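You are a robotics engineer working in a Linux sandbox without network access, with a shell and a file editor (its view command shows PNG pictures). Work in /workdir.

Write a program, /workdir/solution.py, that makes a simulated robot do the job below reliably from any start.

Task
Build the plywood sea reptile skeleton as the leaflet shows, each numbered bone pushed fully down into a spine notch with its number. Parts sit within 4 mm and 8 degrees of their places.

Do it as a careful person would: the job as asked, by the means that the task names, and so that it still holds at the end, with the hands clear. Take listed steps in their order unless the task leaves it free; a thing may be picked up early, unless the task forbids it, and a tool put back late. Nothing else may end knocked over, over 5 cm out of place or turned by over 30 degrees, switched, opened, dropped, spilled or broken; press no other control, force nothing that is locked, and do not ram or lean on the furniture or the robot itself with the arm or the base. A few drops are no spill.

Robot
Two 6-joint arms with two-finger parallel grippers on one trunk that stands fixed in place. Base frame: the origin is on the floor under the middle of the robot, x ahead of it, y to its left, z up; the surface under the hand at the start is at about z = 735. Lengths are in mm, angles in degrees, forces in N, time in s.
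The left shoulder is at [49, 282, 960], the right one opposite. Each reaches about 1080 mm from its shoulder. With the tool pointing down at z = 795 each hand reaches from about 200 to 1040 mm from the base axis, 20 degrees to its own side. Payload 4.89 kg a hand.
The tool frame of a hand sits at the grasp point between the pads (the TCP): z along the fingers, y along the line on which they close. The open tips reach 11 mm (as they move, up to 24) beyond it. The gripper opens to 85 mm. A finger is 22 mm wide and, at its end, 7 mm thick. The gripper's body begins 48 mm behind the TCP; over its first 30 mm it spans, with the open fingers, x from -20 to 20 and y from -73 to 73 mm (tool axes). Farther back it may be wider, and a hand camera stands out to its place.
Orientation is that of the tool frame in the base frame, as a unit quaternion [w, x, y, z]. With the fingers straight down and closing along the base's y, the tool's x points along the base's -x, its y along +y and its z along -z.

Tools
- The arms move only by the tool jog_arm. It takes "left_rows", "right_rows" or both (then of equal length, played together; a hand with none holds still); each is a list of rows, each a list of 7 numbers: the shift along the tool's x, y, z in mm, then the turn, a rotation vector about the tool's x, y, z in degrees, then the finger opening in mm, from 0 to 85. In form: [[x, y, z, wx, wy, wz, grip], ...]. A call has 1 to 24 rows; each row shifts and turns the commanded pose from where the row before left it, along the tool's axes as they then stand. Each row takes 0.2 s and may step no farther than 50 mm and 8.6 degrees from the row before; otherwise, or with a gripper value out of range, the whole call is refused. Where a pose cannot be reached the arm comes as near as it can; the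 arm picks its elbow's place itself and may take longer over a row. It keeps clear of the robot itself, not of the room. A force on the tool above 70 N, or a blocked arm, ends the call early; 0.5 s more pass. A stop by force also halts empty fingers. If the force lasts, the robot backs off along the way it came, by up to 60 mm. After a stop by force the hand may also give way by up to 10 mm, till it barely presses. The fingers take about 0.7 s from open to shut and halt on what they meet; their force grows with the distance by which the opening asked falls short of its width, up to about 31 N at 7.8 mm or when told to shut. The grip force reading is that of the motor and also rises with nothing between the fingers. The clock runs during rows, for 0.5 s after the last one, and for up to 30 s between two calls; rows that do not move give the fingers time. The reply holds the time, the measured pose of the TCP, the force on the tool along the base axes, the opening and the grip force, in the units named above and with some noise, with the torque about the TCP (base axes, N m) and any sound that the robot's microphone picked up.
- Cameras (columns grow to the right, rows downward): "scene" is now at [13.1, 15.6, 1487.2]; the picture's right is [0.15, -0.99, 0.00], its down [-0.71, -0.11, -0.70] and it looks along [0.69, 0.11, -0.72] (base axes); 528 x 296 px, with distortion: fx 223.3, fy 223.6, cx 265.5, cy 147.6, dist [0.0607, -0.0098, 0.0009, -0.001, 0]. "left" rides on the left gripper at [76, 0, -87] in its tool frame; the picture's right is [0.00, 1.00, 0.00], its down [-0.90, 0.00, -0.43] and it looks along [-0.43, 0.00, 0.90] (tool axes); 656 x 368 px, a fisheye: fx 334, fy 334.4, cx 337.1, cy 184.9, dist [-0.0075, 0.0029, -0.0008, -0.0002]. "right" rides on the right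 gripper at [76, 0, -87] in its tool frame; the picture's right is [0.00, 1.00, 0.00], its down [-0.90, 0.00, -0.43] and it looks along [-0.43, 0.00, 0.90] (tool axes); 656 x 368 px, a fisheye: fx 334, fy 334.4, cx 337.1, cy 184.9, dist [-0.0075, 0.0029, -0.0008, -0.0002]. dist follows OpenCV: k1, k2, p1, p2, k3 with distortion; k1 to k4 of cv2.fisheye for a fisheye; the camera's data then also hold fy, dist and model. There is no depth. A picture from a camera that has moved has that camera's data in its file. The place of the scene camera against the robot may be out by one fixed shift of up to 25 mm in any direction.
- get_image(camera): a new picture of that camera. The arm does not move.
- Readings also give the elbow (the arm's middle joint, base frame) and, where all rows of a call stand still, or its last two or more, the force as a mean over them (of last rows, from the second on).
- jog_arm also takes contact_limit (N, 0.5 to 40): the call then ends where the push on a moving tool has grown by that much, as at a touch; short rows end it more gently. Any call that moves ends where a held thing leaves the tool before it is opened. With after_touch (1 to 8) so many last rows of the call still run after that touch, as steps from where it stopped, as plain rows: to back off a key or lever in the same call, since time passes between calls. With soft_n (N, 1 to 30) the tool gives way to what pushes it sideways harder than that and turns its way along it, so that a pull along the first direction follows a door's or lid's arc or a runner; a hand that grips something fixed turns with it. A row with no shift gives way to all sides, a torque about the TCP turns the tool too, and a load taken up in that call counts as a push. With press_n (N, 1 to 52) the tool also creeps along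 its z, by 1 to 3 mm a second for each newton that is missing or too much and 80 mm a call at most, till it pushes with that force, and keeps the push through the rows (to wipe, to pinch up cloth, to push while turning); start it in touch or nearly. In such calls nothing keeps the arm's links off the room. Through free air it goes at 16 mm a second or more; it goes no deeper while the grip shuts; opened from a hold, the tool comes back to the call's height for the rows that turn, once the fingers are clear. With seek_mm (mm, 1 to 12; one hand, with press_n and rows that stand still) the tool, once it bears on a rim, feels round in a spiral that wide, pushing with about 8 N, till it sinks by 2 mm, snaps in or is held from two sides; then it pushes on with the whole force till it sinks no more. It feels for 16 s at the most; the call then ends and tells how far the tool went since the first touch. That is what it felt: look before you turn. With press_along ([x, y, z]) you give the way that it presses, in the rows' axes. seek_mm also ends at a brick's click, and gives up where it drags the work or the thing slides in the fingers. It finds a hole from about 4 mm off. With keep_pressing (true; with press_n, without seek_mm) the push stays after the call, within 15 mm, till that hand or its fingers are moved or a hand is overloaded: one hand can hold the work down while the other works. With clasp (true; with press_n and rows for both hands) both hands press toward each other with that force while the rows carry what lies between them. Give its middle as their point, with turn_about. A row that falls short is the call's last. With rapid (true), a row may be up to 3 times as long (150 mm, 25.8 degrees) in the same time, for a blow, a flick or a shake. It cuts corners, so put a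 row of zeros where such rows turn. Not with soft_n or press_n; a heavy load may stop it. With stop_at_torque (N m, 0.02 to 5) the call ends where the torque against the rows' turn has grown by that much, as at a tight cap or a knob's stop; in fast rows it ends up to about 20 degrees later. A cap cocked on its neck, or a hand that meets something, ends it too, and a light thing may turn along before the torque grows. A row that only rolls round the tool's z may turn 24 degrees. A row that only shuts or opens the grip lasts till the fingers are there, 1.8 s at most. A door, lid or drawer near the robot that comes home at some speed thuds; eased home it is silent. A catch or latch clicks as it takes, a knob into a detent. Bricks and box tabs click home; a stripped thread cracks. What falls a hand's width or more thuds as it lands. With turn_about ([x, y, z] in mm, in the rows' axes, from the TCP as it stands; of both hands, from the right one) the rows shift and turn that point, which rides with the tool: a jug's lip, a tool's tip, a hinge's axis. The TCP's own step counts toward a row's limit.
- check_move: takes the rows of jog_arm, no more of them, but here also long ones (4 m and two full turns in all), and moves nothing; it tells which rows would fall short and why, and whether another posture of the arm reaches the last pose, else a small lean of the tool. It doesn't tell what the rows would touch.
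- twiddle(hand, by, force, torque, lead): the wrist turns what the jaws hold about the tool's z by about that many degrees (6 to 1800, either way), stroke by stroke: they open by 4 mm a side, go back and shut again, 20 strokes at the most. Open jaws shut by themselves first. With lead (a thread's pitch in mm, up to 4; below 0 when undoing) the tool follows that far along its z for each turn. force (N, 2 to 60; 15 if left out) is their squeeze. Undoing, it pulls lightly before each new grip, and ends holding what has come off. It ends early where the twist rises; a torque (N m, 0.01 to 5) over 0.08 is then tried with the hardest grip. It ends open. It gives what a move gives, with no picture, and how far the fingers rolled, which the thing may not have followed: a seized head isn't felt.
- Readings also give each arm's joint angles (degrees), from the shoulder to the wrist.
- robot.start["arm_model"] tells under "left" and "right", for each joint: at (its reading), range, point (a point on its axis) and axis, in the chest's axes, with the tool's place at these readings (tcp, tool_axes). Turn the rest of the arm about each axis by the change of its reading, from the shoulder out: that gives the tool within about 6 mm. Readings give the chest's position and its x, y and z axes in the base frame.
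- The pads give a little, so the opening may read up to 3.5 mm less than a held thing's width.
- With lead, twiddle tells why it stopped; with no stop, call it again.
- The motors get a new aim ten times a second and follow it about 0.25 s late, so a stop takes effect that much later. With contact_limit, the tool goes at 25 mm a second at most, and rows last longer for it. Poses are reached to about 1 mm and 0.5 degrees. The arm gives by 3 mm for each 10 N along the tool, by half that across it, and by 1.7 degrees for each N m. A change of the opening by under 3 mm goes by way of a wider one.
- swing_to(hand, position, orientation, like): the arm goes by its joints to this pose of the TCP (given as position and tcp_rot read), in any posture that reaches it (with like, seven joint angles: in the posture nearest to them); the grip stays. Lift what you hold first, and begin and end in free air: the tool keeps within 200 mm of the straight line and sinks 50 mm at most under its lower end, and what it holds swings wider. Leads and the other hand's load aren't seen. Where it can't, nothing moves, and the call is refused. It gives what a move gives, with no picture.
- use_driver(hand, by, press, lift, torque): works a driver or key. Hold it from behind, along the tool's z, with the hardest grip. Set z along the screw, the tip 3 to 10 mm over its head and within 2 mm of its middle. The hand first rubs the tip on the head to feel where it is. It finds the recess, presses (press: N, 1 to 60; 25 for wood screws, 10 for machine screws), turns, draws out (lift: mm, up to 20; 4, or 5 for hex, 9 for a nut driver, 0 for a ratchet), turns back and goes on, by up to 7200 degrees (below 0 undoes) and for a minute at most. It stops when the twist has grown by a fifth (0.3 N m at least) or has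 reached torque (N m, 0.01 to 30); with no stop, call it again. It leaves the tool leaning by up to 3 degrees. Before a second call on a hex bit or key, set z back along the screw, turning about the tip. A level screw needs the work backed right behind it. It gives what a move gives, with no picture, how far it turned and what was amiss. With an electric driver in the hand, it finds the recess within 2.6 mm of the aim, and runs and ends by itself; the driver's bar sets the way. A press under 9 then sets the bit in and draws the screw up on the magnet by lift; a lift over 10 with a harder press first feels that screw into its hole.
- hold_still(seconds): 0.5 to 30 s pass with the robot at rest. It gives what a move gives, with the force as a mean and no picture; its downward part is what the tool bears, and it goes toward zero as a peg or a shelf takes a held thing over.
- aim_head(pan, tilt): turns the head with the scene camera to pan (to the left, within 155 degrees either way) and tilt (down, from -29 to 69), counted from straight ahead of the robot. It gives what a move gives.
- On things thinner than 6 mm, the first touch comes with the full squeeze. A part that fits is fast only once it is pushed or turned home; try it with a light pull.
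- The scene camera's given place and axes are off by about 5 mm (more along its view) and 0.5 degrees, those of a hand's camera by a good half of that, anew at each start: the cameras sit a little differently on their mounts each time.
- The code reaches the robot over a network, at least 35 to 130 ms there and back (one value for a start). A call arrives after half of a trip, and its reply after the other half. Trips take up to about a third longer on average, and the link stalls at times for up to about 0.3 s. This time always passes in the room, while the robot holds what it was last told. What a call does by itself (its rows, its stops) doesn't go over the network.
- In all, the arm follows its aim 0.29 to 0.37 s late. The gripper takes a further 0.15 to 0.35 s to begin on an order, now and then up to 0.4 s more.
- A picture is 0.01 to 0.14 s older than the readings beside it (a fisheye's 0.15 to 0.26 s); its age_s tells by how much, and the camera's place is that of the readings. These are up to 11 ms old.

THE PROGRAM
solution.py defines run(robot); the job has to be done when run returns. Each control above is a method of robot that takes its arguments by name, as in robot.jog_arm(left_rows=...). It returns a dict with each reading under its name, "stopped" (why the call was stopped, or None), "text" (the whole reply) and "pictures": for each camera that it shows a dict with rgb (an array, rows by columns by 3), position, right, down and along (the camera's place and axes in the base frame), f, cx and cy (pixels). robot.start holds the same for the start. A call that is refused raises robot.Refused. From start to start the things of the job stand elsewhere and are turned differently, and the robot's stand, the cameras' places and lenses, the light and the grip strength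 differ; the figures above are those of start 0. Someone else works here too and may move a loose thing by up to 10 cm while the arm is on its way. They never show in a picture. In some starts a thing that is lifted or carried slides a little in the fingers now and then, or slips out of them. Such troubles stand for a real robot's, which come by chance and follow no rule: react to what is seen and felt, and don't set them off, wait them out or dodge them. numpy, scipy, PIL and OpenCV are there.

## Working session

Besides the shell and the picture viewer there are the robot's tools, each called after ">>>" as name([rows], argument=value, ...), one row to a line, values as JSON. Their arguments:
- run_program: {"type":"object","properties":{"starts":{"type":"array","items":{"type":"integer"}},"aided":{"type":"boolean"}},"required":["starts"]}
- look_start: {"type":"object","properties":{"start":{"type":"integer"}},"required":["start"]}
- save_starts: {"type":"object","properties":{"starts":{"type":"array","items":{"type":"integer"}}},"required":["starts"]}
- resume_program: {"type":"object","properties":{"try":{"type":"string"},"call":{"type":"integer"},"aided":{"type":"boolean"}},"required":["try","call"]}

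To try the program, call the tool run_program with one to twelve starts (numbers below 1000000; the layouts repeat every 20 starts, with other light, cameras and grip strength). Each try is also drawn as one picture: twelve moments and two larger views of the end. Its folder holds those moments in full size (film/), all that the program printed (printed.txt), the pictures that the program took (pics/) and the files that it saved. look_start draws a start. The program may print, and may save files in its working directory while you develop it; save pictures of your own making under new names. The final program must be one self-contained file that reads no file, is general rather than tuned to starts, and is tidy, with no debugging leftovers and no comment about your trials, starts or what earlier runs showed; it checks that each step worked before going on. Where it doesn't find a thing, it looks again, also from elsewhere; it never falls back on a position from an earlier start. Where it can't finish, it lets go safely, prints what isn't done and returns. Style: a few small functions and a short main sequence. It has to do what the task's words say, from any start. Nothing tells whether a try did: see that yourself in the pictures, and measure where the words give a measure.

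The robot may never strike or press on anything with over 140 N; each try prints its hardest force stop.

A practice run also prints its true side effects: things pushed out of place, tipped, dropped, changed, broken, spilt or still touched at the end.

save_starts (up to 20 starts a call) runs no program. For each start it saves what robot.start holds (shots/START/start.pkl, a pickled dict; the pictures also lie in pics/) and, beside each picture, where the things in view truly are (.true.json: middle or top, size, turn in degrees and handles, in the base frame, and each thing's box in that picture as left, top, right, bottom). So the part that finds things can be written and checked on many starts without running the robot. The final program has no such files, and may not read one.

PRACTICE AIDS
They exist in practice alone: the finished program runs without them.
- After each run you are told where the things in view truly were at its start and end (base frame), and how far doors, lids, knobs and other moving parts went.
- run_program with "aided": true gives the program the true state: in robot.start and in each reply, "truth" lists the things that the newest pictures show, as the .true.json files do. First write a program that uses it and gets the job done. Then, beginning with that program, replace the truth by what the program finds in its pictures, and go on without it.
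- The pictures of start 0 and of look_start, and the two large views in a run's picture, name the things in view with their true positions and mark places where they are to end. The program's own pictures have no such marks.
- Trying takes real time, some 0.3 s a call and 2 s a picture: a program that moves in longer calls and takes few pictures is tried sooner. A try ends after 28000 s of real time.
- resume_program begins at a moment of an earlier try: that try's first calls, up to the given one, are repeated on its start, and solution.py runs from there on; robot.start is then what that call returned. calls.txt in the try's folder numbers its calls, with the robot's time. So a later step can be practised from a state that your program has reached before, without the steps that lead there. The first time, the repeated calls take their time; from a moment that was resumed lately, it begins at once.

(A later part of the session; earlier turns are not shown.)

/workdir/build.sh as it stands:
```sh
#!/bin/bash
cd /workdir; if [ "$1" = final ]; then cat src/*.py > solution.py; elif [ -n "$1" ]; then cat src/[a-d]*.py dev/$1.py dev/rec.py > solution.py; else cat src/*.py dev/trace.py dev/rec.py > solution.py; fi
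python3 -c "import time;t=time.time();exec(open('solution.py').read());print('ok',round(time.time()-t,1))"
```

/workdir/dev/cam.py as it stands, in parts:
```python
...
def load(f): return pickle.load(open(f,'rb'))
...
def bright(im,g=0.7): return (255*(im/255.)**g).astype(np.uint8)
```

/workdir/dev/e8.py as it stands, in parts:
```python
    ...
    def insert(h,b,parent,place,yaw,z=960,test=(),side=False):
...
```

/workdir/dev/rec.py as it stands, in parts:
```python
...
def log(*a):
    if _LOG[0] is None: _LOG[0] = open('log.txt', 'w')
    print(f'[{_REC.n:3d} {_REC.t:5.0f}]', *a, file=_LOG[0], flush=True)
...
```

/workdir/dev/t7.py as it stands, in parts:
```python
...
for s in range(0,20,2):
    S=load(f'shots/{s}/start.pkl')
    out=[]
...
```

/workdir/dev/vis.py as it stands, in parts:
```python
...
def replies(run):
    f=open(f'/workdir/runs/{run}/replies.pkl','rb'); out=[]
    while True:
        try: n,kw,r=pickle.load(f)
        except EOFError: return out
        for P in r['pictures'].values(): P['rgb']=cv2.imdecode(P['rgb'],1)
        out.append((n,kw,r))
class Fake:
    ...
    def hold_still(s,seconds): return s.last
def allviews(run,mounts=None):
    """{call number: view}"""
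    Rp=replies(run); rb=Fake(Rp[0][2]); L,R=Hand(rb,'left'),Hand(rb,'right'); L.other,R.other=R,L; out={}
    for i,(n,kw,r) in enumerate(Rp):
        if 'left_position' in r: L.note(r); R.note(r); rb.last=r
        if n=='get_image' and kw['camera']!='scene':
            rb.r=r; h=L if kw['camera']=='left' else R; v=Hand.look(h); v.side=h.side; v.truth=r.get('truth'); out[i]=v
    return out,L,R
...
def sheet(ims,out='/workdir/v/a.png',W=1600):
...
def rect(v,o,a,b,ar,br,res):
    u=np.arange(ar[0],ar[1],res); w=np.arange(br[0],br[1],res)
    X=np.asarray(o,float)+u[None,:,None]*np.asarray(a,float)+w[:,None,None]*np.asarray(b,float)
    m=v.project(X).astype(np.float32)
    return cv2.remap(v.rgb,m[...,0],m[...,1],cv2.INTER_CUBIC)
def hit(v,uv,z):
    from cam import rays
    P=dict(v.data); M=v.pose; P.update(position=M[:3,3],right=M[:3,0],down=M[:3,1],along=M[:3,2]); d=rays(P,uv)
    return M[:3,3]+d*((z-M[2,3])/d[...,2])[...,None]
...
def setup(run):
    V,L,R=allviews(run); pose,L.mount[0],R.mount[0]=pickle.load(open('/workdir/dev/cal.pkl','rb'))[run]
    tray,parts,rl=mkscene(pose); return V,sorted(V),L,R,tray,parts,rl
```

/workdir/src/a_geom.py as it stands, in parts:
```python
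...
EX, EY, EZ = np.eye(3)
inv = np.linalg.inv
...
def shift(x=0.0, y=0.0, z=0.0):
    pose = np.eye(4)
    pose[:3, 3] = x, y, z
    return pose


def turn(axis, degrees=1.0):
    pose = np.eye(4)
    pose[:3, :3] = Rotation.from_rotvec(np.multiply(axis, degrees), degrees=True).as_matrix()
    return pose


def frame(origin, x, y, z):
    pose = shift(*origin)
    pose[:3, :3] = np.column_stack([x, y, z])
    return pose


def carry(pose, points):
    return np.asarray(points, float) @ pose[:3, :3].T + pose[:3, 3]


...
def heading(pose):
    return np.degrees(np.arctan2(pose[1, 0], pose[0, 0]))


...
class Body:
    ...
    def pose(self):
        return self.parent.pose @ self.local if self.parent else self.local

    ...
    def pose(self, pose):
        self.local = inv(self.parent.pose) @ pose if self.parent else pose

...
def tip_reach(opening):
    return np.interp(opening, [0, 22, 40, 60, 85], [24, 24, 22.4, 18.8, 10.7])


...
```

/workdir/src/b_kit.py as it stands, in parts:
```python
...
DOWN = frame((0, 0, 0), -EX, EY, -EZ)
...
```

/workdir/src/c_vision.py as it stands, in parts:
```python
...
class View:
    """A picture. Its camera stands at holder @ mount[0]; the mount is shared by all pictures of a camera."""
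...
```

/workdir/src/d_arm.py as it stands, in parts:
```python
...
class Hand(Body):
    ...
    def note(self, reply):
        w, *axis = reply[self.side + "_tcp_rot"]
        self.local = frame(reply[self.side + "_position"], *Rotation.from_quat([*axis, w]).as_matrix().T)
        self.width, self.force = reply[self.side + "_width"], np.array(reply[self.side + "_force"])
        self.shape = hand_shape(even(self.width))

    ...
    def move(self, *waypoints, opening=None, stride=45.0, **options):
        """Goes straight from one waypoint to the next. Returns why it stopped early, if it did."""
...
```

```bash
cd /workdir && cat dev/e6.py | head -50; for s in 0 5 22; do echo == $s; head -c 2500 runs/007_start$s/printed.txt; done
```

```text
def find_tray(views, level):
    cell = 5.0
    x, y = np.meshgrid(np.arange(100, 1200, cell), np.arange(-800, 800, cell), indexing="ij")
    points = np.column_stack([x.ravel(), y.ravel(), np.full(x.size, level)])
    votes = np.zeros(len(points))
    for view in views:
        r, g, b = lookup(view.rgb.astype(np.float32) + 8, view.project(points)).T
        votes += view.shows(points) * np.where((g > 1.04 * r) & (b < 1.2 * g), 1, -1)
    votes, best = np.sign(votes).reshape(x.shape).astype(np.float32), (-1, None)
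    for yaw in np.arange(-30, 30.1, 1.0):
        stencil = np.zeros((201, 201), np.float32)
        for grow, value in ((40, -1), (0, 1)):
            ring = carry(turn(EZ, yaw), FELT + grow * np.sign(FELT) * (1, 1, 0) + (125, 0, 0))
            cv2.fillPoly(stencil, [np.round((ring[:, 1::-1] / cell + 100) * 16).astype(np.int32)], value, shift=4)
        score = cv2.filter2D(votes, -1, stencil, borderType=cv2.BORDER_CONSTANT) / np.abs(stencil).sum()
        k = score.argmax()
        best = max(best, (score.flat[k], shift(*points[k]) @ turn(EZ, yaw) @ shift(x=125)), key=lambda pair: pair[0])
    return best

SURVEY=[(-130,330,0,15,300),(-70,330,0,45,280),(-130,330,60,35,280),(-130,250,-90,25,280),(-100,100,-45,40,280),(-100,100,0,0,280),(-330,100,-90,20,300),(-330,250,0,-5,300),(-330,150,50,25,300)]
def run(robot):
    L,R=Hand(robot,'left'),Hand(robot,'right'); L.other,R.other=R,L
    park=lambda h: h.move(shift(450,h.sign*430,1060)@DOWN)
    def over(h,p,z=1060,**k):
        up=h.pose.copy(); up[2,3]=max(z,up[2,3]); ab=p.copy(); ab[2,3]=max(z,p[2,3]); return h.move(up,ab,p,**k)
    V=[]
    for h in (L,R):
        h.move(sight_pose((640,h.sign*230,744),0,12,460)); V.append(h.look())
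    sc,pose=find_tray(V,744); log('tray',sc,p6(pose))
    tray=Body(TRAY,pose); parts=[]; rl=[]
    for kind,x,y in RACK:
        b=Body(kind.shape,shift(x,y,0)@ACROSS,tray); b.kind=kind; parts.append(b); rl.append(Body(rails(kind),b.local,tray))
    scene=[tray]+rl+parts
    log(fit(V,scene,[10,10,10,1,1,1]),p6(tray.pose))
    park(R); W=[]
    for h in (L,R):
        U=[]
        for x,y,yaw,tilt,d in SURVEY:
            h.move(sight_pose(carry(tray.pose,(x,h.sign*y,0)),h.sign*yaw,tilt,d)); U.append(h.look())
        log(h.side,fit(U,scene,[5,5,5,.5,.5,.5],mount_leeway=[3,3,3,.5,.5,.5]),p6(tray.pose),p6(inv(CAMERA)@h.mount[0])); W+=U
        park(h)
    t=[t for t in robot.start['truth'] if 'plinth' in t['name']][0]
    pl=Body(PLINTH.shape,shift(*t['centre'])@turn(EZ,t['yaw']%180)@shift(z=-12.5)); pl.kind=PLINTH
    log('plinth',fit(W,[pl],[5,5,5,4,4,3],scene),p6(pl.pose)); scene.append(pl)
    for kw in ([[0,0,0,0,0,0,85]],[[-900,0,0,0,0,0,85]],[[0,0,0,0,0,170,85],[0,0,0,0,0,40,85]],[[0,-800,0,0,0,0,85]]):
        r=robot.check_move(left_rows=kw); log({k:v for k,v in r.items() if k!='truth'})
    def best(h,p,yaw):
        return min((p,p@FLIP),key=lambda q:abs((heading(q@DOWN.T)-yaw+180)%360-180))
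== 0
== 5
== 22
```

```bash
cd /workdir && ls runs/007_start0 runs/006_start0; cat dev/e4.py | head -40; for s in 0 5 22; do echo == $s; grep -n -i "left the\|thud" runs/007_start$s/calls.txt | head; done; head -c 1500 runs/007_start0/calls.txt
```

```text
runs/006_start0:
calls.txt
film
film.png
pics
printed.txt
solution.py

runs/007_start0:
calls.txt
end.pkl
film
film.png
log.txt
pics
printed.txt
solution.py
def run(robot):
    L=Arm(robot,'left'); Rr=Arm(robot,'right')
    T=robot.start['truth']; log=open('log.txt','w')
    def rel(A,name):
        c=[t for t in A.r['truth'] if t['name']==name]
        if not c: return np.zeros(3),0
        t=min(c,key=lambda t:np.linalg.norm(np.array(t['centre'])-A.p))
        return A.R.T@(np.array(t['centre'])-A.p),t['tilt']
    def trial(A,t,k):
        name=t['name']; c=np.array(t['centre']); top=t['foot_top_z'][1]
        sg=1 if A.side=='left' else -1
        edge=(k%3==2) and 'stand' not in name
        R=rz(t['yaw']+90+(0 if edge else -90*sg))@DOWN
        z=top+(10 if edge else 7)
        A.go([c[0],c[1],900],R,grip=28 if edge else 18); A.go(A.cp+np.array([c[0],c[1],z])-A.p,step=25,still=1)
        A.go(grip=0); r0,t0=rel(A,name); tt=A.r['time']; p0=A.cp.copy()
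        e=np.array([430+35*k,sg*(60+20*(k%3)),900])
        way=[p0+[0,0,40],p0+[0,0,80],[c[0],c[1],950]]+[np.array([c[0],c[1],950])*(1-f)+f*(e+[0,0,50]) for f in (.33,.66,1)]+[e,e,e,e+[0,0,-10]]
        out=[]
        for p in way:
            A.go(p,step=25); r,tl=rel(A,name); d=r-r0
            out.append(f"{A.r['time']-tt:.1f}s"+(f" {d.round(0)} t{tl} w{A.width} {(A.r['stopped'] or '')[:70]}" if np.abs(d).max()>1.9 or tl>2 else ''))
            if A.width<2: break
        print(k,A.side,name,'edge' if edge else 'face',f'T{tt:.0f}',' | '.join(out),file=log)
        A.go(grip=30); A.go(A.cp+[0,0,40])
    B=[t for t in T if t['size'][1]==4 and 'spine' not in t['name']]; yc=[t for t in T if 'spine' in t['name']][0]['centre'][1]
    for k,t in enumerate([t for t in B if t['centre'][1]>yc]): trial(L,t,k)
    L.go([500,400,1000],DOWN)
    for k,t in enumerate([t for t in B if t['centre'][1]<yc]): trial(Rr,t,k)
    Rr.go([560,-60,1000],DOWN,grip=85); Rr.pic('end')
== 0
== 5
== 22
1 3.1 s jog_arm
2 4.5 s jog_arm
3 6.0 s jog_arm
4 7.1 s jog_arm
5 8.3 s jog_arm
6 9.2 s jog_arm
7 11.6 s jog_arm
8 13.9 s jog_arm
9 16.2 s jog_arm
10 17.3 s jog_arm
11 18.2 s jog_arm
12 19.2 s jog_arm
13 20.1 s jog_arm
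14 21.6 s jog_arm
15 22.6 s jog_arm
16 26.3 s jog_arm
17 27.6 s jog_arm
18 29.2 s jog_arm
19 30.3 s jog_arm
20 31.4 s jog_arm
21 32.4 s jog_arm
22 34.7 s jog_arm
23 37.0 s jog_arm
24 39.4 s jog_arm
25 40.5 s jog_arm
26 41.4 s jog_arm
27 42.3 s jog_arm
28 43.3 s jog_arm
29 44.6 s jog_arm
30 45.5 s jog_arm
31 48.6 s jog_arm
32 50.6 s jog_arm
33 52.1 s jog_arm
34 53.2 s jog_arm
35 54.4 s jog_arm
36 55.7 s jog_arm
37 57.2 s jog_arm
38 58.1 s jog_arm
39 61.3 s jog_arm
40 63.2 s jog_arm
41 64.7 s jog_arm
42 66.0 s jog_arm
43 67.1 s jog_arm
44 68.7 s jog_arm
45 70.4 s jog_arm
46 72.1 s jog_arm
47 73.8 s jog_arm
48 75.0 s jog_arm
49 75.9 s jog_arm
50 76.8 s jog_arm
51 77.8 s jog_arm
52 79.3 s jog_arm
53 80.2 s jog_arm
54 83.4 s jog_arm
55 85.1 s jog_arm
56 86.6 s jog_arm
57 87.8 s jog_arm
58 88.9 s jog_arm
59 90.2 s jog_arm
60 92.1 s jog_arm
61 94.0 s jog_arm
62 96.0 s jog_arm
63 97.1 s jog_arm
64 98.0 s jog_arm
65 99.0 s jog_arm
66 99.9 s jog_arm
67 101.4 s jog_arm
68 102.3 s jog_arm
69 105.5 s jog_arm
70 107.2 s jog_arm
71 108.7 s jog_arm
72 109.9 s jog_arm
73 111.0 s jog_arm
74 112.1 s jog_arm
75 113.9 s jog_arm
76 115.6 s jog_arm
77 117.3 s jog_arm
78 118.5 s jog_arm
79 119.4 s jog_arm
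80 120.3 s jog_arm
81 121.2 s jog_arm
82 122.6 s jog_arm
83 123.5 s jog_arm
84 1
```

```bash
cd /workdir && for s in 0 5 22; do echo == $s; grep -n "\[" runs/007_start$s/log.txt | cut -c1-260; done; tail -22 runs/012_start34/log.txt | cut -c1-220
```

```text
== 0
3:2 left neck bone edge T52 1.1s | 2.3s | 3.6s [ 29.  11. 168.] t110 w0.0 
== 5
11:3 right small rib face T225 1.1s | 2.3s | 3.5s | 5.4s | 7.4s [ -2.   1. 128.] t0 w0.1 
== 22
1:0 left forked stand face T6 1.2s | 2.3s | 3.3s | 5.3s | 7.3s [ 28. -25. 146.] t90 w0.0 
6:5 left flipper pair edge T110 1.2s [-0.  0. 41.] t0 w2.1  | 2.3s [-0. -0. 48.] t0 w0.1 stopped in row 2 (left hand): the held thing left the tool; the comman
7:6 left smallest rib face T121 1.1s | 2.3s | 3.7s | 5.6s | 7.6s | 9.6s [ 0. -0.  6.] t0 w4.0  | 10.8s [-0. -0.  6.] t0 w4.0  | 11.7s [-0. -0.  6.] t0 w4.0  | 12.7s [-0. -0.  6.] t0 w4.0  | 13.7s [ 0. -1.  6.] t0 w4.0 
8:0 right neck bone face T147 1.2s | 2.4s | 3.9s | 5.3s [  1.  -1. 157.] t0 w0.0 
[410   523] insert tail bone 0.79 [ 0.29  0.64 -0.26 -0.01 -0.02  0.45] (np.float64(0.68), array([-0.8 , -0.9 , -0.08, -0.61,  0.09, -0.65])) 0.87 [-0.6   0.4  -0.13  0.96  1.37  0.21]
[414   526]   mouth [ 0.13 -0.39 23.27  0.18 -0.06 -0.27]
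[417   529]   down [-0.08 -0.28  0.57  0.1   0.35  0.21] False [ 0.  -0.1  0.6]
[423   534]    seen 0.66 [-0.22 -0.19  1.52 -0.39 -0.07 -0.06]
[427   541] take neck bone 0.64 [-0.27 -1.04  0.06  0.11  0.   -0.73]
[431   547]  w 14.3 None [ 1.1  0.2 -0.2]
[434   552] insert neck bone 0.74 [-2.58 -0.33 -0.07 -0.    0.   -1.01] (np.float64(0.51), array([2.52, 1.34, 0.17, 1.61, 0.17, 0.17])) 0.7 [ 0.33 -1.08 -0.53 -0.34  0.1   0.38]
[438   556]   mouth [-0.5   0.92 25.94  0.05 -0.15 -0.06]
[441   559]   down [-0.13 -0.14  0.75 -0.11  0.33 -0.14] False [-1.1 -0.2  1.8]
[447   563]    seen 0.22 [ 0.25  0.39  2.48  1.21 -0.11  0.21]
[450   568] take neck bone 0.67 [-0.08 -0.77  0.07  0.45 -0.07 -0.28]
[454   574]  w 14.8 None [-0.1  0.   0. ]
[457   579] insert neck bone 0.67 [ 0.16  0.12  0.12 -0.01  0.   -0.2 ] (np.float64(0.37), array([-0.42, -0.04, -0.27, -0.45,  0.43,  0.1 ])) 0.56 [ 0.83 -0.07  0.58  0.91 -0.99 -0.03]
[461   583]   mouth [-0.17 -0.2  25.7  -0.22  0.18 -0.38]
[464   586]   down [-0.54  0.17  0.09  0.19  0.1   0.1 ] False [0.7 0.3 0.1]
[470   590]    seen 0.34 [-1.08  1.36 -1.69  2.72 -1.18 -0.47]
[474   598] take neck bone 0.69 [-0.25  0.26  0.01  0.17  0.14 -0.42]
[478   604]  w 14.4 None [ 0.8 -0.1  0.3]
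[481   609] insert neck bone 0.58 [ 0.86  2.28 -0.3   0.01  0.02 -1.58] (np.float64(0.32), array([ 0.62, -1.32,  0.35,  0.1 ,  0.13,  0.53])) 0.86 [-0.59 -0.56 -1.5  -1.63  1.3   0.39]
[485   613]   mouth [-0.43  1.34 25.52  0.01  0.27  0.27]
[488   616]   down [-0.21  0.33  0.03 -0.15 -0.05  0.02] False [0.1 1.  1.7]
[494   620]    seen 0.72 [1.77 0.15 3.06 1.35 1.07 1.67]
```

```bash
cd /workdir && ./py - <<'E'
import sys; sys.path.insert(0,'dev')
from vis import *
names={}
for s in range(20):
    T={}
    for f in glob.glob(f'shots/{s}/pics/*.true.json'):
        j=json.load(open(f)); j=j if isinstance(j,list) else j.get('things',j)
        for t in j: T[(t['name'],tuple(t.get('centre',t.get('top',[0]))))]=t
    sp=[t for (n,c),t in T.items() if 'spine' in n][0]; M=shift(*sp['centre'][:2],744)@turn(EZ,sp['yaw']%180-90)@shift(y=-5.6)
    o=[]
    for (n,c),t in T.items():
        if not any(w in n for w in ('rib','bone','flipper','stand','spine')): o.append(f"{n[-8:]} {carry(inv(M),c).round(0)} y{t.get('yaw')}"); names[n]=t
    print(s,M[:2,3].round(0),round(heading(M)),*o)
for n,t in names.items(): print(t)
E
```

```text
0 [853.  81.] 0 k plinth [-166.   75.   12.] y-97.0
1 [753.  74.] 0 k plinth [-342.  -26.    9.] y1.0
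2 [737.  45.] 0 k plinth [-220.  -86.   12.] y-152.0
3 [746. -39.] 0 k plinth [-128.   30.   12.] y-127.0
4 [901.  15.] 0 k plinth [-278.  122.   12.] y-143.0
5 [807. -50.] 0 k plinth [-347.   88.    9.] y-61.0
6 [721.  78.] -5 k plinth [-249.   32.   12.] y131.0
7 [785. -74.] 1 k plinth [-347.    6.    9.] y71.0
8 [905. 100.] 0 k plinth [-227.   74.   12.] y-103.0
9 [726. 121.] 2 k plinth [-276. -125.   12.] y68.0
10 [785.  77.] 1 k plinth [-313.   49.   11.] y127.0
11 [741.  19.] 0 k plinth [-206.   97.   12.] y-141.0
12 [757.  49.] 0 k plinth [-191.   25.   12.] y-21.0
13 [848.   5.] 0 k plinth [-166.  -57.   12.] y-161.0
14 [752. 102.] 1 k plinth [-146.  136.   12.] y-156.0
15 [798. -69.] 0 k plinth [-328.   31.   10.] y166.0
16 [735.  35.] 3 k plinth [-326.  -30.   10.] y-5.0
17 [731. -21.] 2 k plinth [-259.  177.   12.] y175.0
18 [786.  -1.] 0 k plinth [-108.   36.   12.] y75.0
19 [716.  88.] 3 k plinth [-292.  180.   12.] y-177.0
{'name': 'dark plinth', 'centre': [415.0, 253.0, 756.0], 'size': [220.0, 110.0, 25.0], 'yaw': -177.0, 'tilt': 4, 'foot_top_z': [735.0, 777.0], 'box': [306, -156, 448, 30]}
```

```bash
cd /workdir && cat > dev/t21.py <<'E'
from vis import *
ims=[]
for s in (0,1,2,4,5,6,7,8,9,14,16,19):
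    T=[]
    for f in glob.glob(f'shots/{s}/pics/*.true.json'):
        j=json.load(open(f)); T+=j if isinstance(j,list) else j.get('things',j)
    sp=[t for t in T if 'spine' in t['name']][0]; M=shift(*sp['centre'][:2],735)@turn(EZ,sp['yaw']%180-90)@shift(y=-5.6)
    S=pickle.load(open(f'shots/{s}/start.pkl','rb')); P=S['pictures']['scene']
    v=View(P,np.eye(4),[frame(P['position'],P['right'],P['down'],P['along'])])
    im=bright(rect(v,M[:3,3],-M[:3,1],-M[:3,0],(-800,800),(-250,600),3.0),0.7).copy()
    for x in (62,0,-284): cv2.line(im,(0,int((250-x)/3)),(12,int((250-x)/3)),(255,0,0)); 
    cv2.rectangle(im,(int((800-240)/3),0),(int((800+240)/3),int((250-62)/3)),(255,0,0))
    y=int((250+M[0,3]-300)/3); cv2.line(im,(0,y),(533,y),(255,255,0)); cv2.putText(im,str(s),(20,20),0,0.7,(255,255,0),2)
    ims.append(im)
sheet(ims)
E
./py dev/t21.py
```

```text
(no output)
```

View /workdir/v/a.png

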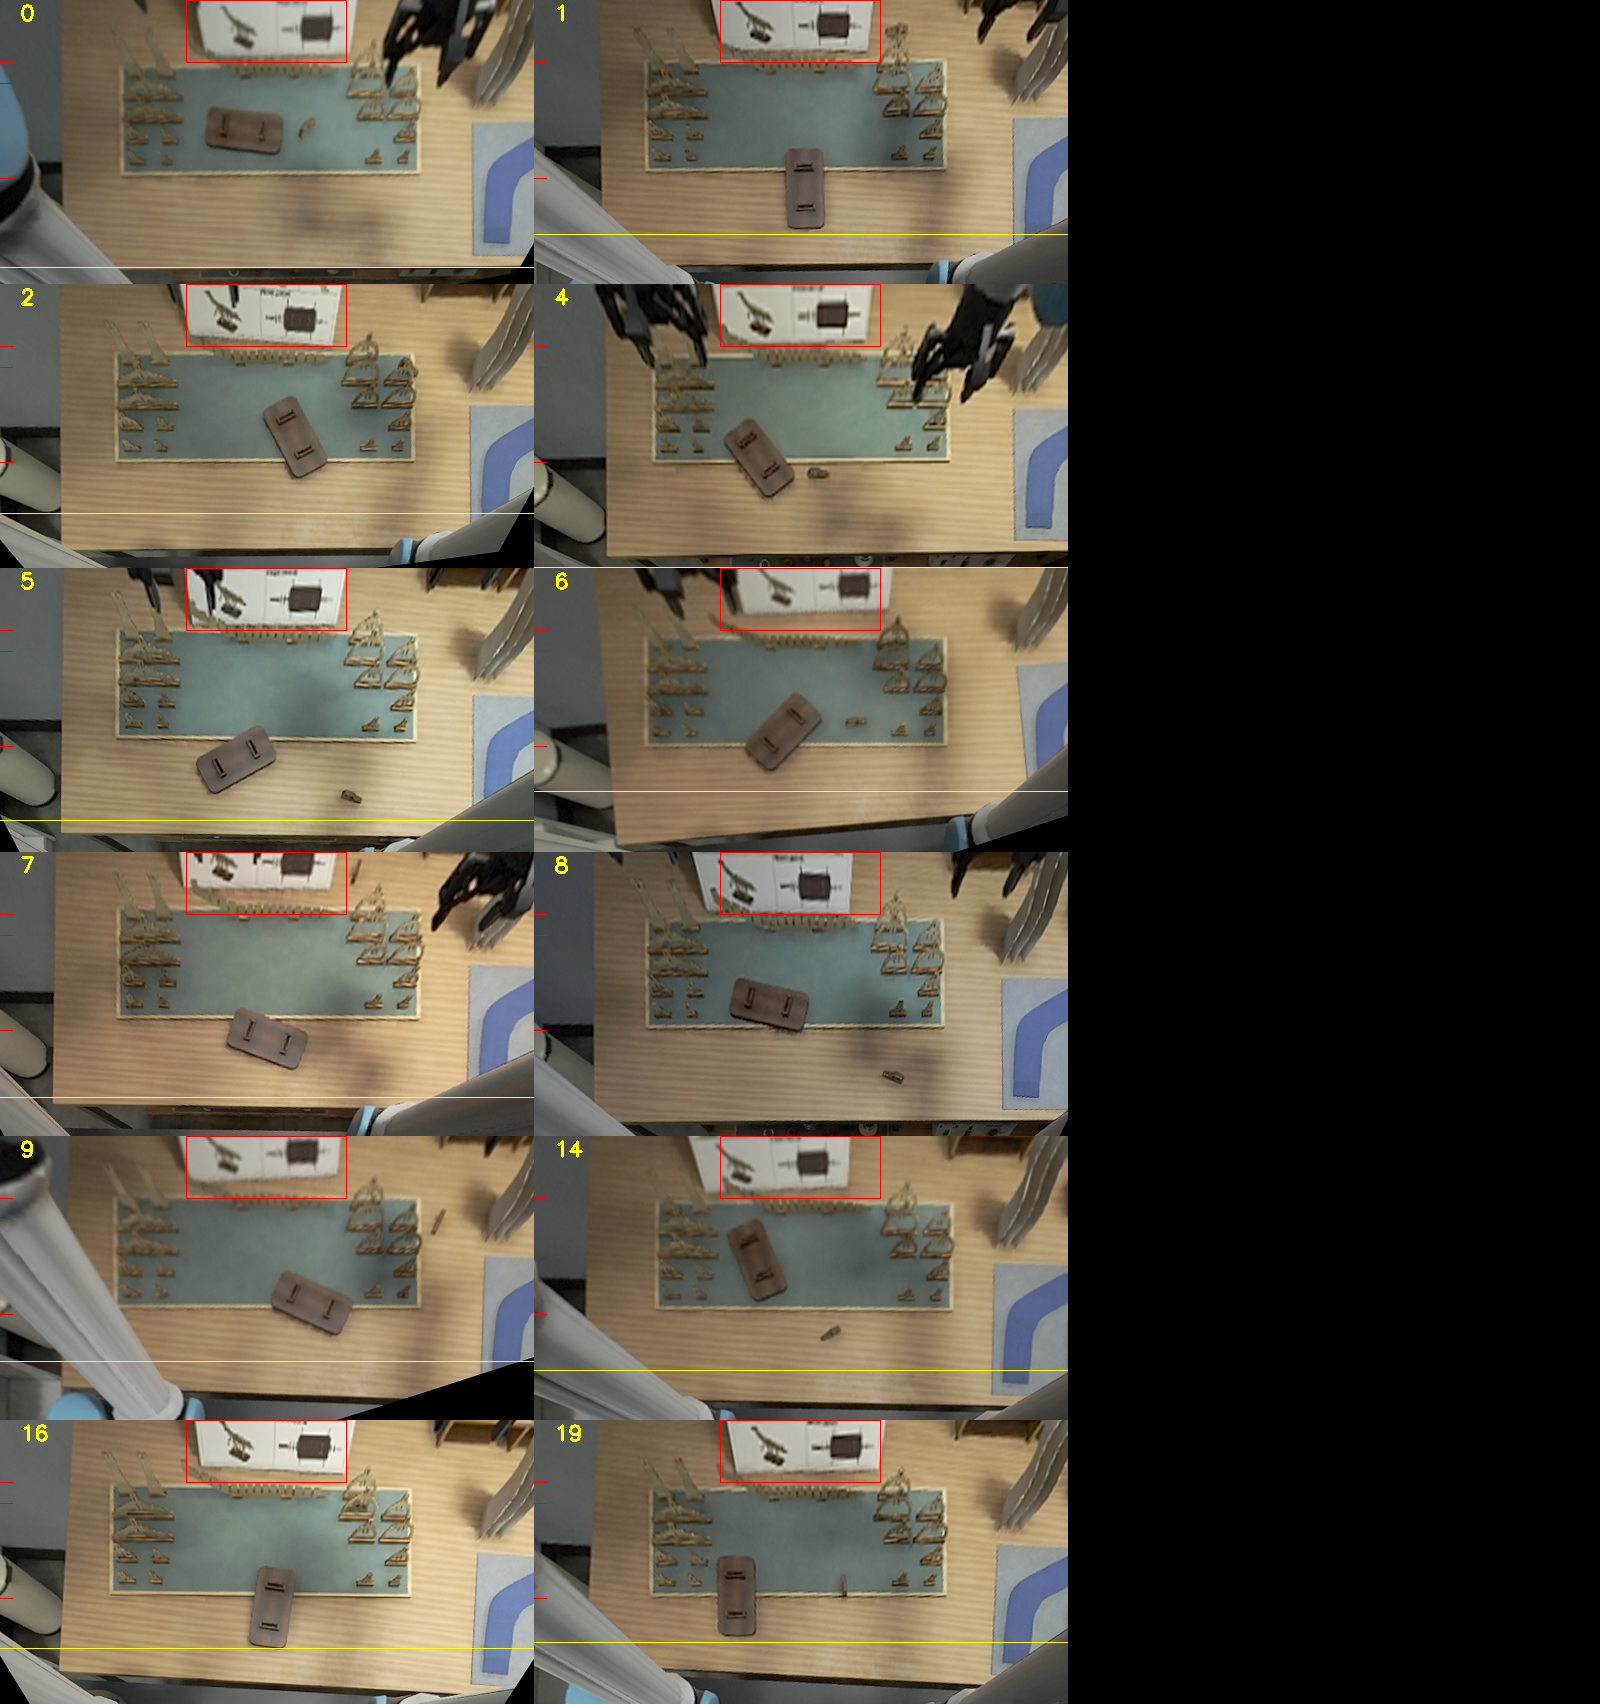

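```bash
cd /workdir && cat > dev/t22.py <<'E'
from vis import *
V,ks,L,R,tray,parts,rl=setup('012_start3')
ims=[]
for k in (3,6,13,41,22,50):
    im=bright(V[k].rgb,0.9).copy()[::-1,::-1].copy(); cv2.putText(im,str(k),(20,20),0,0.7,(255,255,0),2); ims.append(im)
sheet(ims,W=1312)
E
./py dev/t22.py
```

```text
(no output)
```

View /workdir/v/a.png

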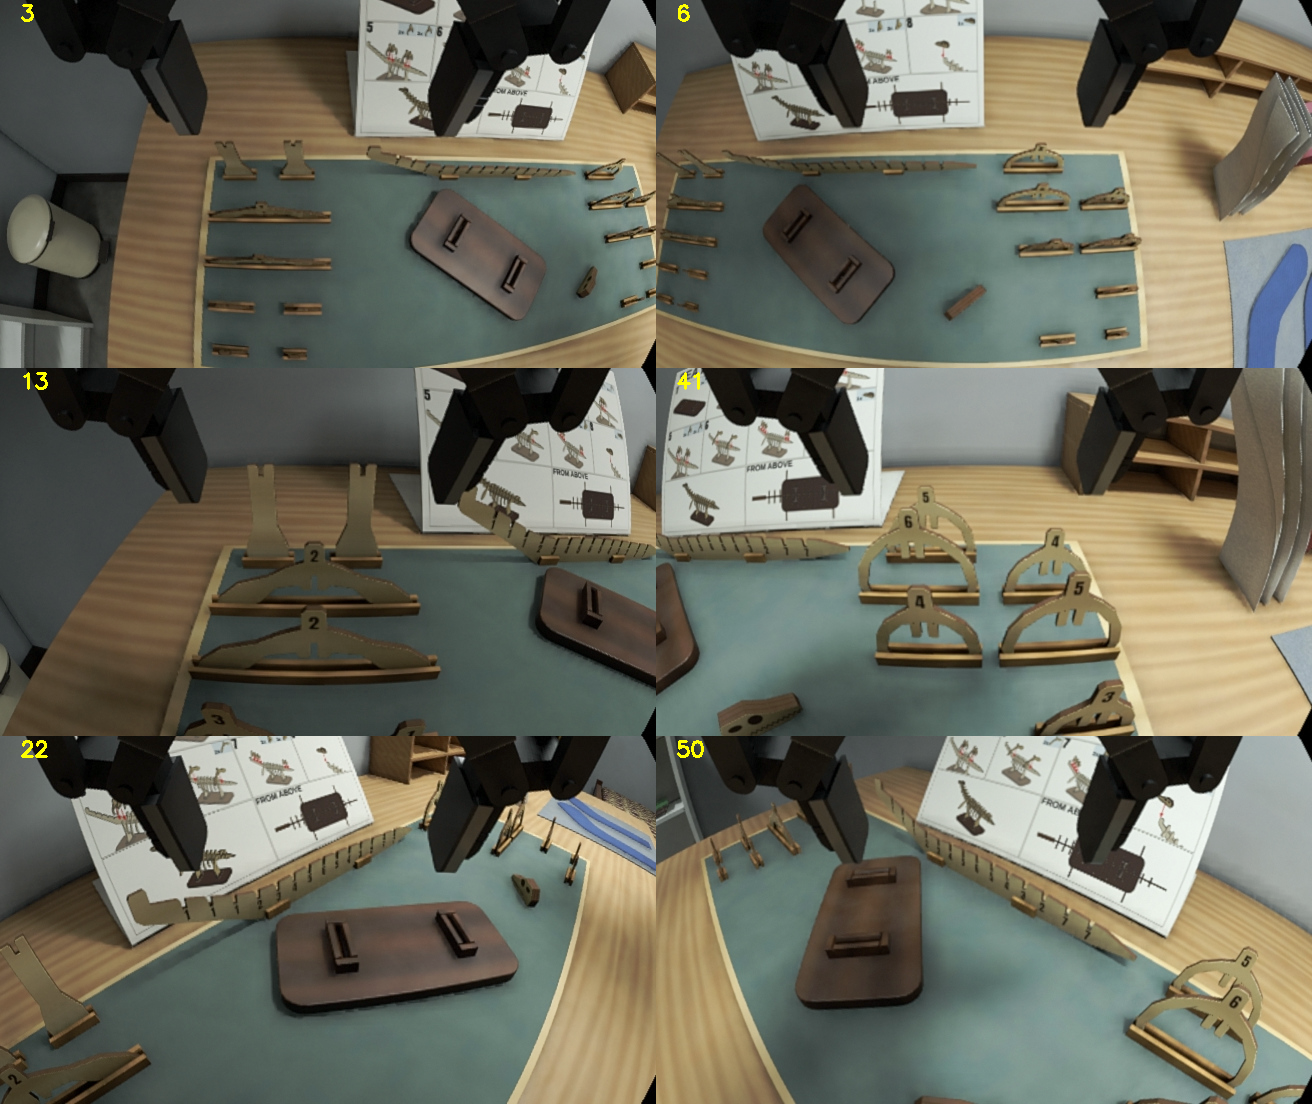

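```bash
cd /workdir && cat > dev/t23.py <<'E'
from vis import *
V,ks,L,R,tray,parts,rl=setup('012_start3'); B=inv(tray.pose)
f=lambda u,v:np.array([655-u,367-v],float)
for k,u,v in ((3,356,135),(13,421,162),(22,133,208),(6,327,127),(41,226,157),(50,515,201),(13,390,107),(41,251,104)): print(k,carry(B,hit(V[k],f(u,v),736)))
# side edges: intersect with the side planes
for k,u,v,y in ((13,417,0,None),(3,360,0,None),(22,57,33,None),(41,227,0,None),(50,580,0,None)):
    a=carry(B,V[k].pose[:3,3]); b=carry(B,hit(V[k],f(u,v),V[k].pose[2,3]-10)); d=b-a
    for y in ((205,200) if k<30 else (-215,-220)): print(k,y,a+d*(y-a[1])/d[1])
v=V[85]; a=carry(B,v.pose[:3,3]); b=carry(B,hit(v,f((998-787)/1.2,177/1.2),v.pose[2,3]-10)); d=b-a
for y in (-215,-220): print('top',a+d*(y-a[1])/d[1])
E
./py dev/t23.py
```

```text
3 [ 73.53 208.58  -8.21]
13 [ 78.74 209.21  -8.21]
22 [ 74.53 209.66  -8.21]
6 [  79.33 -207.18   -7.6 ]
41 [  84.6  -207.79   -7.6 ]
50 [  88.48 -212.89   -7.6 ]
13 [257.87 213.45  -8.27]
41 [ 267.88 -209.18   -7.66]
13 205 [190.47 205.   177.73]
13 200 [207.3  200.   177.03]
3 205 [231.48 205.   136.3 ]
3 200 [263.91 200.   112.7 ]
22 205 [540.32 205.   140.96]
22 200 [667.88 200.   128.76]
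41 -215 [ 142.01 -215.    180.61]
41 -220 [ 122.52 -220.    181.44]
50 -215 [ -45.12 -215.    213.65]
50 -220 [-169.67 -220.    214.16]
top [ 183.53 -215.    260.87]
top [ 190.39 -220.    261.09]
```

```bash
cd /workdir && cat > dev/e9.py <<'E'
def run(robot):
    L,R=Hand(robot,'left'),Hand(robot,'right'); L.other,R.other=R,L
    L.move(shift(450,430,1060)@DOWN)
    for yaw,tilt,op in ((0,0,14),(90,20,14),(90,45,14),(90,60,14),(90,45,28),(0,45,14),(0,0,28)):
        base=shift(640,-30,744)@turn(EZ,yaw)@turn(EY,-tilt)@turn(EZ,180*(yaw==91))@DOWN
        if tilt: base=shift(640,-30,744)@turn(EZ,yaw-180*(yaw==90))@turn(EY,tilt)@DOWN if yaw==90 else base
        low=lambda P:carry(P,[(x,y,tip_reach(op)) for x in(-11,11) for y in (-op/2-3,op/2+3)])[:,2].min()-744
        P=shift(z=-low(base))@base
        R.move(shift(z=80)@P,opening=op); R.move(shift(z=6)@P); o=[]
        for k in range(2):
            st=R.move(shift(z=-8)@P,contact_limit=3,stride=1.5); R.note(robot.hold_still(seconds=.5)); o+=[bool(st),round(low(R.pose),2),R.force[2]]; R.move(shift(z=4)@P)
        log(yaw,tilt,op,o); R.move(shift(z=80)@P)
E
./build.sh e9
```

```text
ok 1.6
```

>>> run_program(starts=[1], aided=true)

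```text
start 1: the program ran to its end; ended at 86 s after 64 calls; force stops 0; side effects: none; picture: runs/013_start1/film.png
truly, at the start (base frame, mm): dark plinth middle [411.0, 48.0, 753.0], turned 1.0 degrees; forked stand middle [755.0, 374.0, 795.0], turned -90.0 degrees; forked stand middle [755.0, 459.0, 795.0], turned -90.0 degrees; long spine middle [753.0, 80.0, 788.0], turned -90.0 degrees; neck bone middle [502.0, -225.0, 765.0], turned -90.0 degrees; neck bone middle [505.0, 460.0, 765.0], turned -90.0 degrees; neck bone middle [564.0, 365.0, 765.0], turned -90.0 degrees; flipper pair middle [690.0, 414.0, 778.0], turned -90.0 degrees; flipper pair middle [625.0, 414.0, 778.0], turned -90.0 degrees; smallest rib middle [562.0, -315.0, 775.0], turned -90.0 degrees; smallest rib middle [565.0, 460.0, 775.0], turned -90.0 degrees; small rib middle [627.0, -216.0, 779.0], turned -90.0 degrees; small rib middle [692.0, -311.0, 779.0], turned -90.0 degrees; large rib middle [627.0, -311.0, 784.0], turned -90.0 degrees; large rib middle [752.0, -206.0, 784.0], turned -90.0 degrees; largest rib middle [692.0, -201.0, 788.0], turned -90.0 degrees
truly, at the end (base frame, mm): dark plinth middle [411.0, 48.0, 753.0], turned 1.0 degrees; forked stand middle [755.0, 374.0, 795.0], turned -90.0 degrees; forked stand middle [755.0, 459.0, 795.0], turned -90.0 degrees; long spine middle [753.0, 80.0, 788.0], turned -90.0 degrees; neck bone middle [502.0, -225.0, 765.0], turned -90.0 degrees; neck bone middle [505.0, 460.0, 765.0], turned -90.0 degrees; neck bone middle [564.0, 365.0, 765.0], turned -90.0 degrees; flipper pair middle [690.0, 414.0, 778.0], turned -90.0 degrees; flipper pair middle [625.0, 414.0, 778.0], turned -90.0 degrees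; smallest rib middle [562.0, -315.0, 775.0], turned -90.0 degrees; smallest rib middle [565.0, 460.0, 775.0], turned -90.0 degrees; small rib middle [627.0, -216.0, 779.0], turned -90.0 degrees; small rib middle [692.0, -311.0, 779.0], turned -90.0 degrees; large rib middle [627.0, -311.0, 784.0], turned -90.0 degrees; large rib middle [752.0, -206.0, 784.0], turned -90.0 degrees; largest rib middle [692.0, -201.0, 788.0], turned -90.0 degrees
```

```bash
cd /workdir && cat runs/013_start1/log.txt
```

```text
[  9    13] 0 0 14 [True, np.float64(0.21), np.float64(1.3), True, np.float64(0.16), np.float64(0.0)]
[ 18    26] 90 20 14 [True, np.float64(0.19), np.float64(0.7), True, np.float64(0.18), np.float64(0.4)]
[ 27    37] 90 45 14 [True, np.float64(0.32), np.float64(0.6), True, np.float64(0.12), np.float64(0.5)]
[ 36    49] 90 60 14 [True, np.float64(0.18), np.float64(-1.0), True, np.float64(0.15), np.float64(0.9)]
[ 45    60] 90 45 28 [True, np.float64(0.07), np.float64(0.0), True, np.float64(0.18), np.float64(0.1)]
[ 54    74] 0 45 14 [True, np.float64(0.24), np.float64(0.2), True, np.float64(0.14), np.float64(0.3)]
[ 63    85] 0 0 28 [True, np.float64(0.26), np.float64(-0.5), True, np.float64(0.2), np.float64(0.2)]
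```

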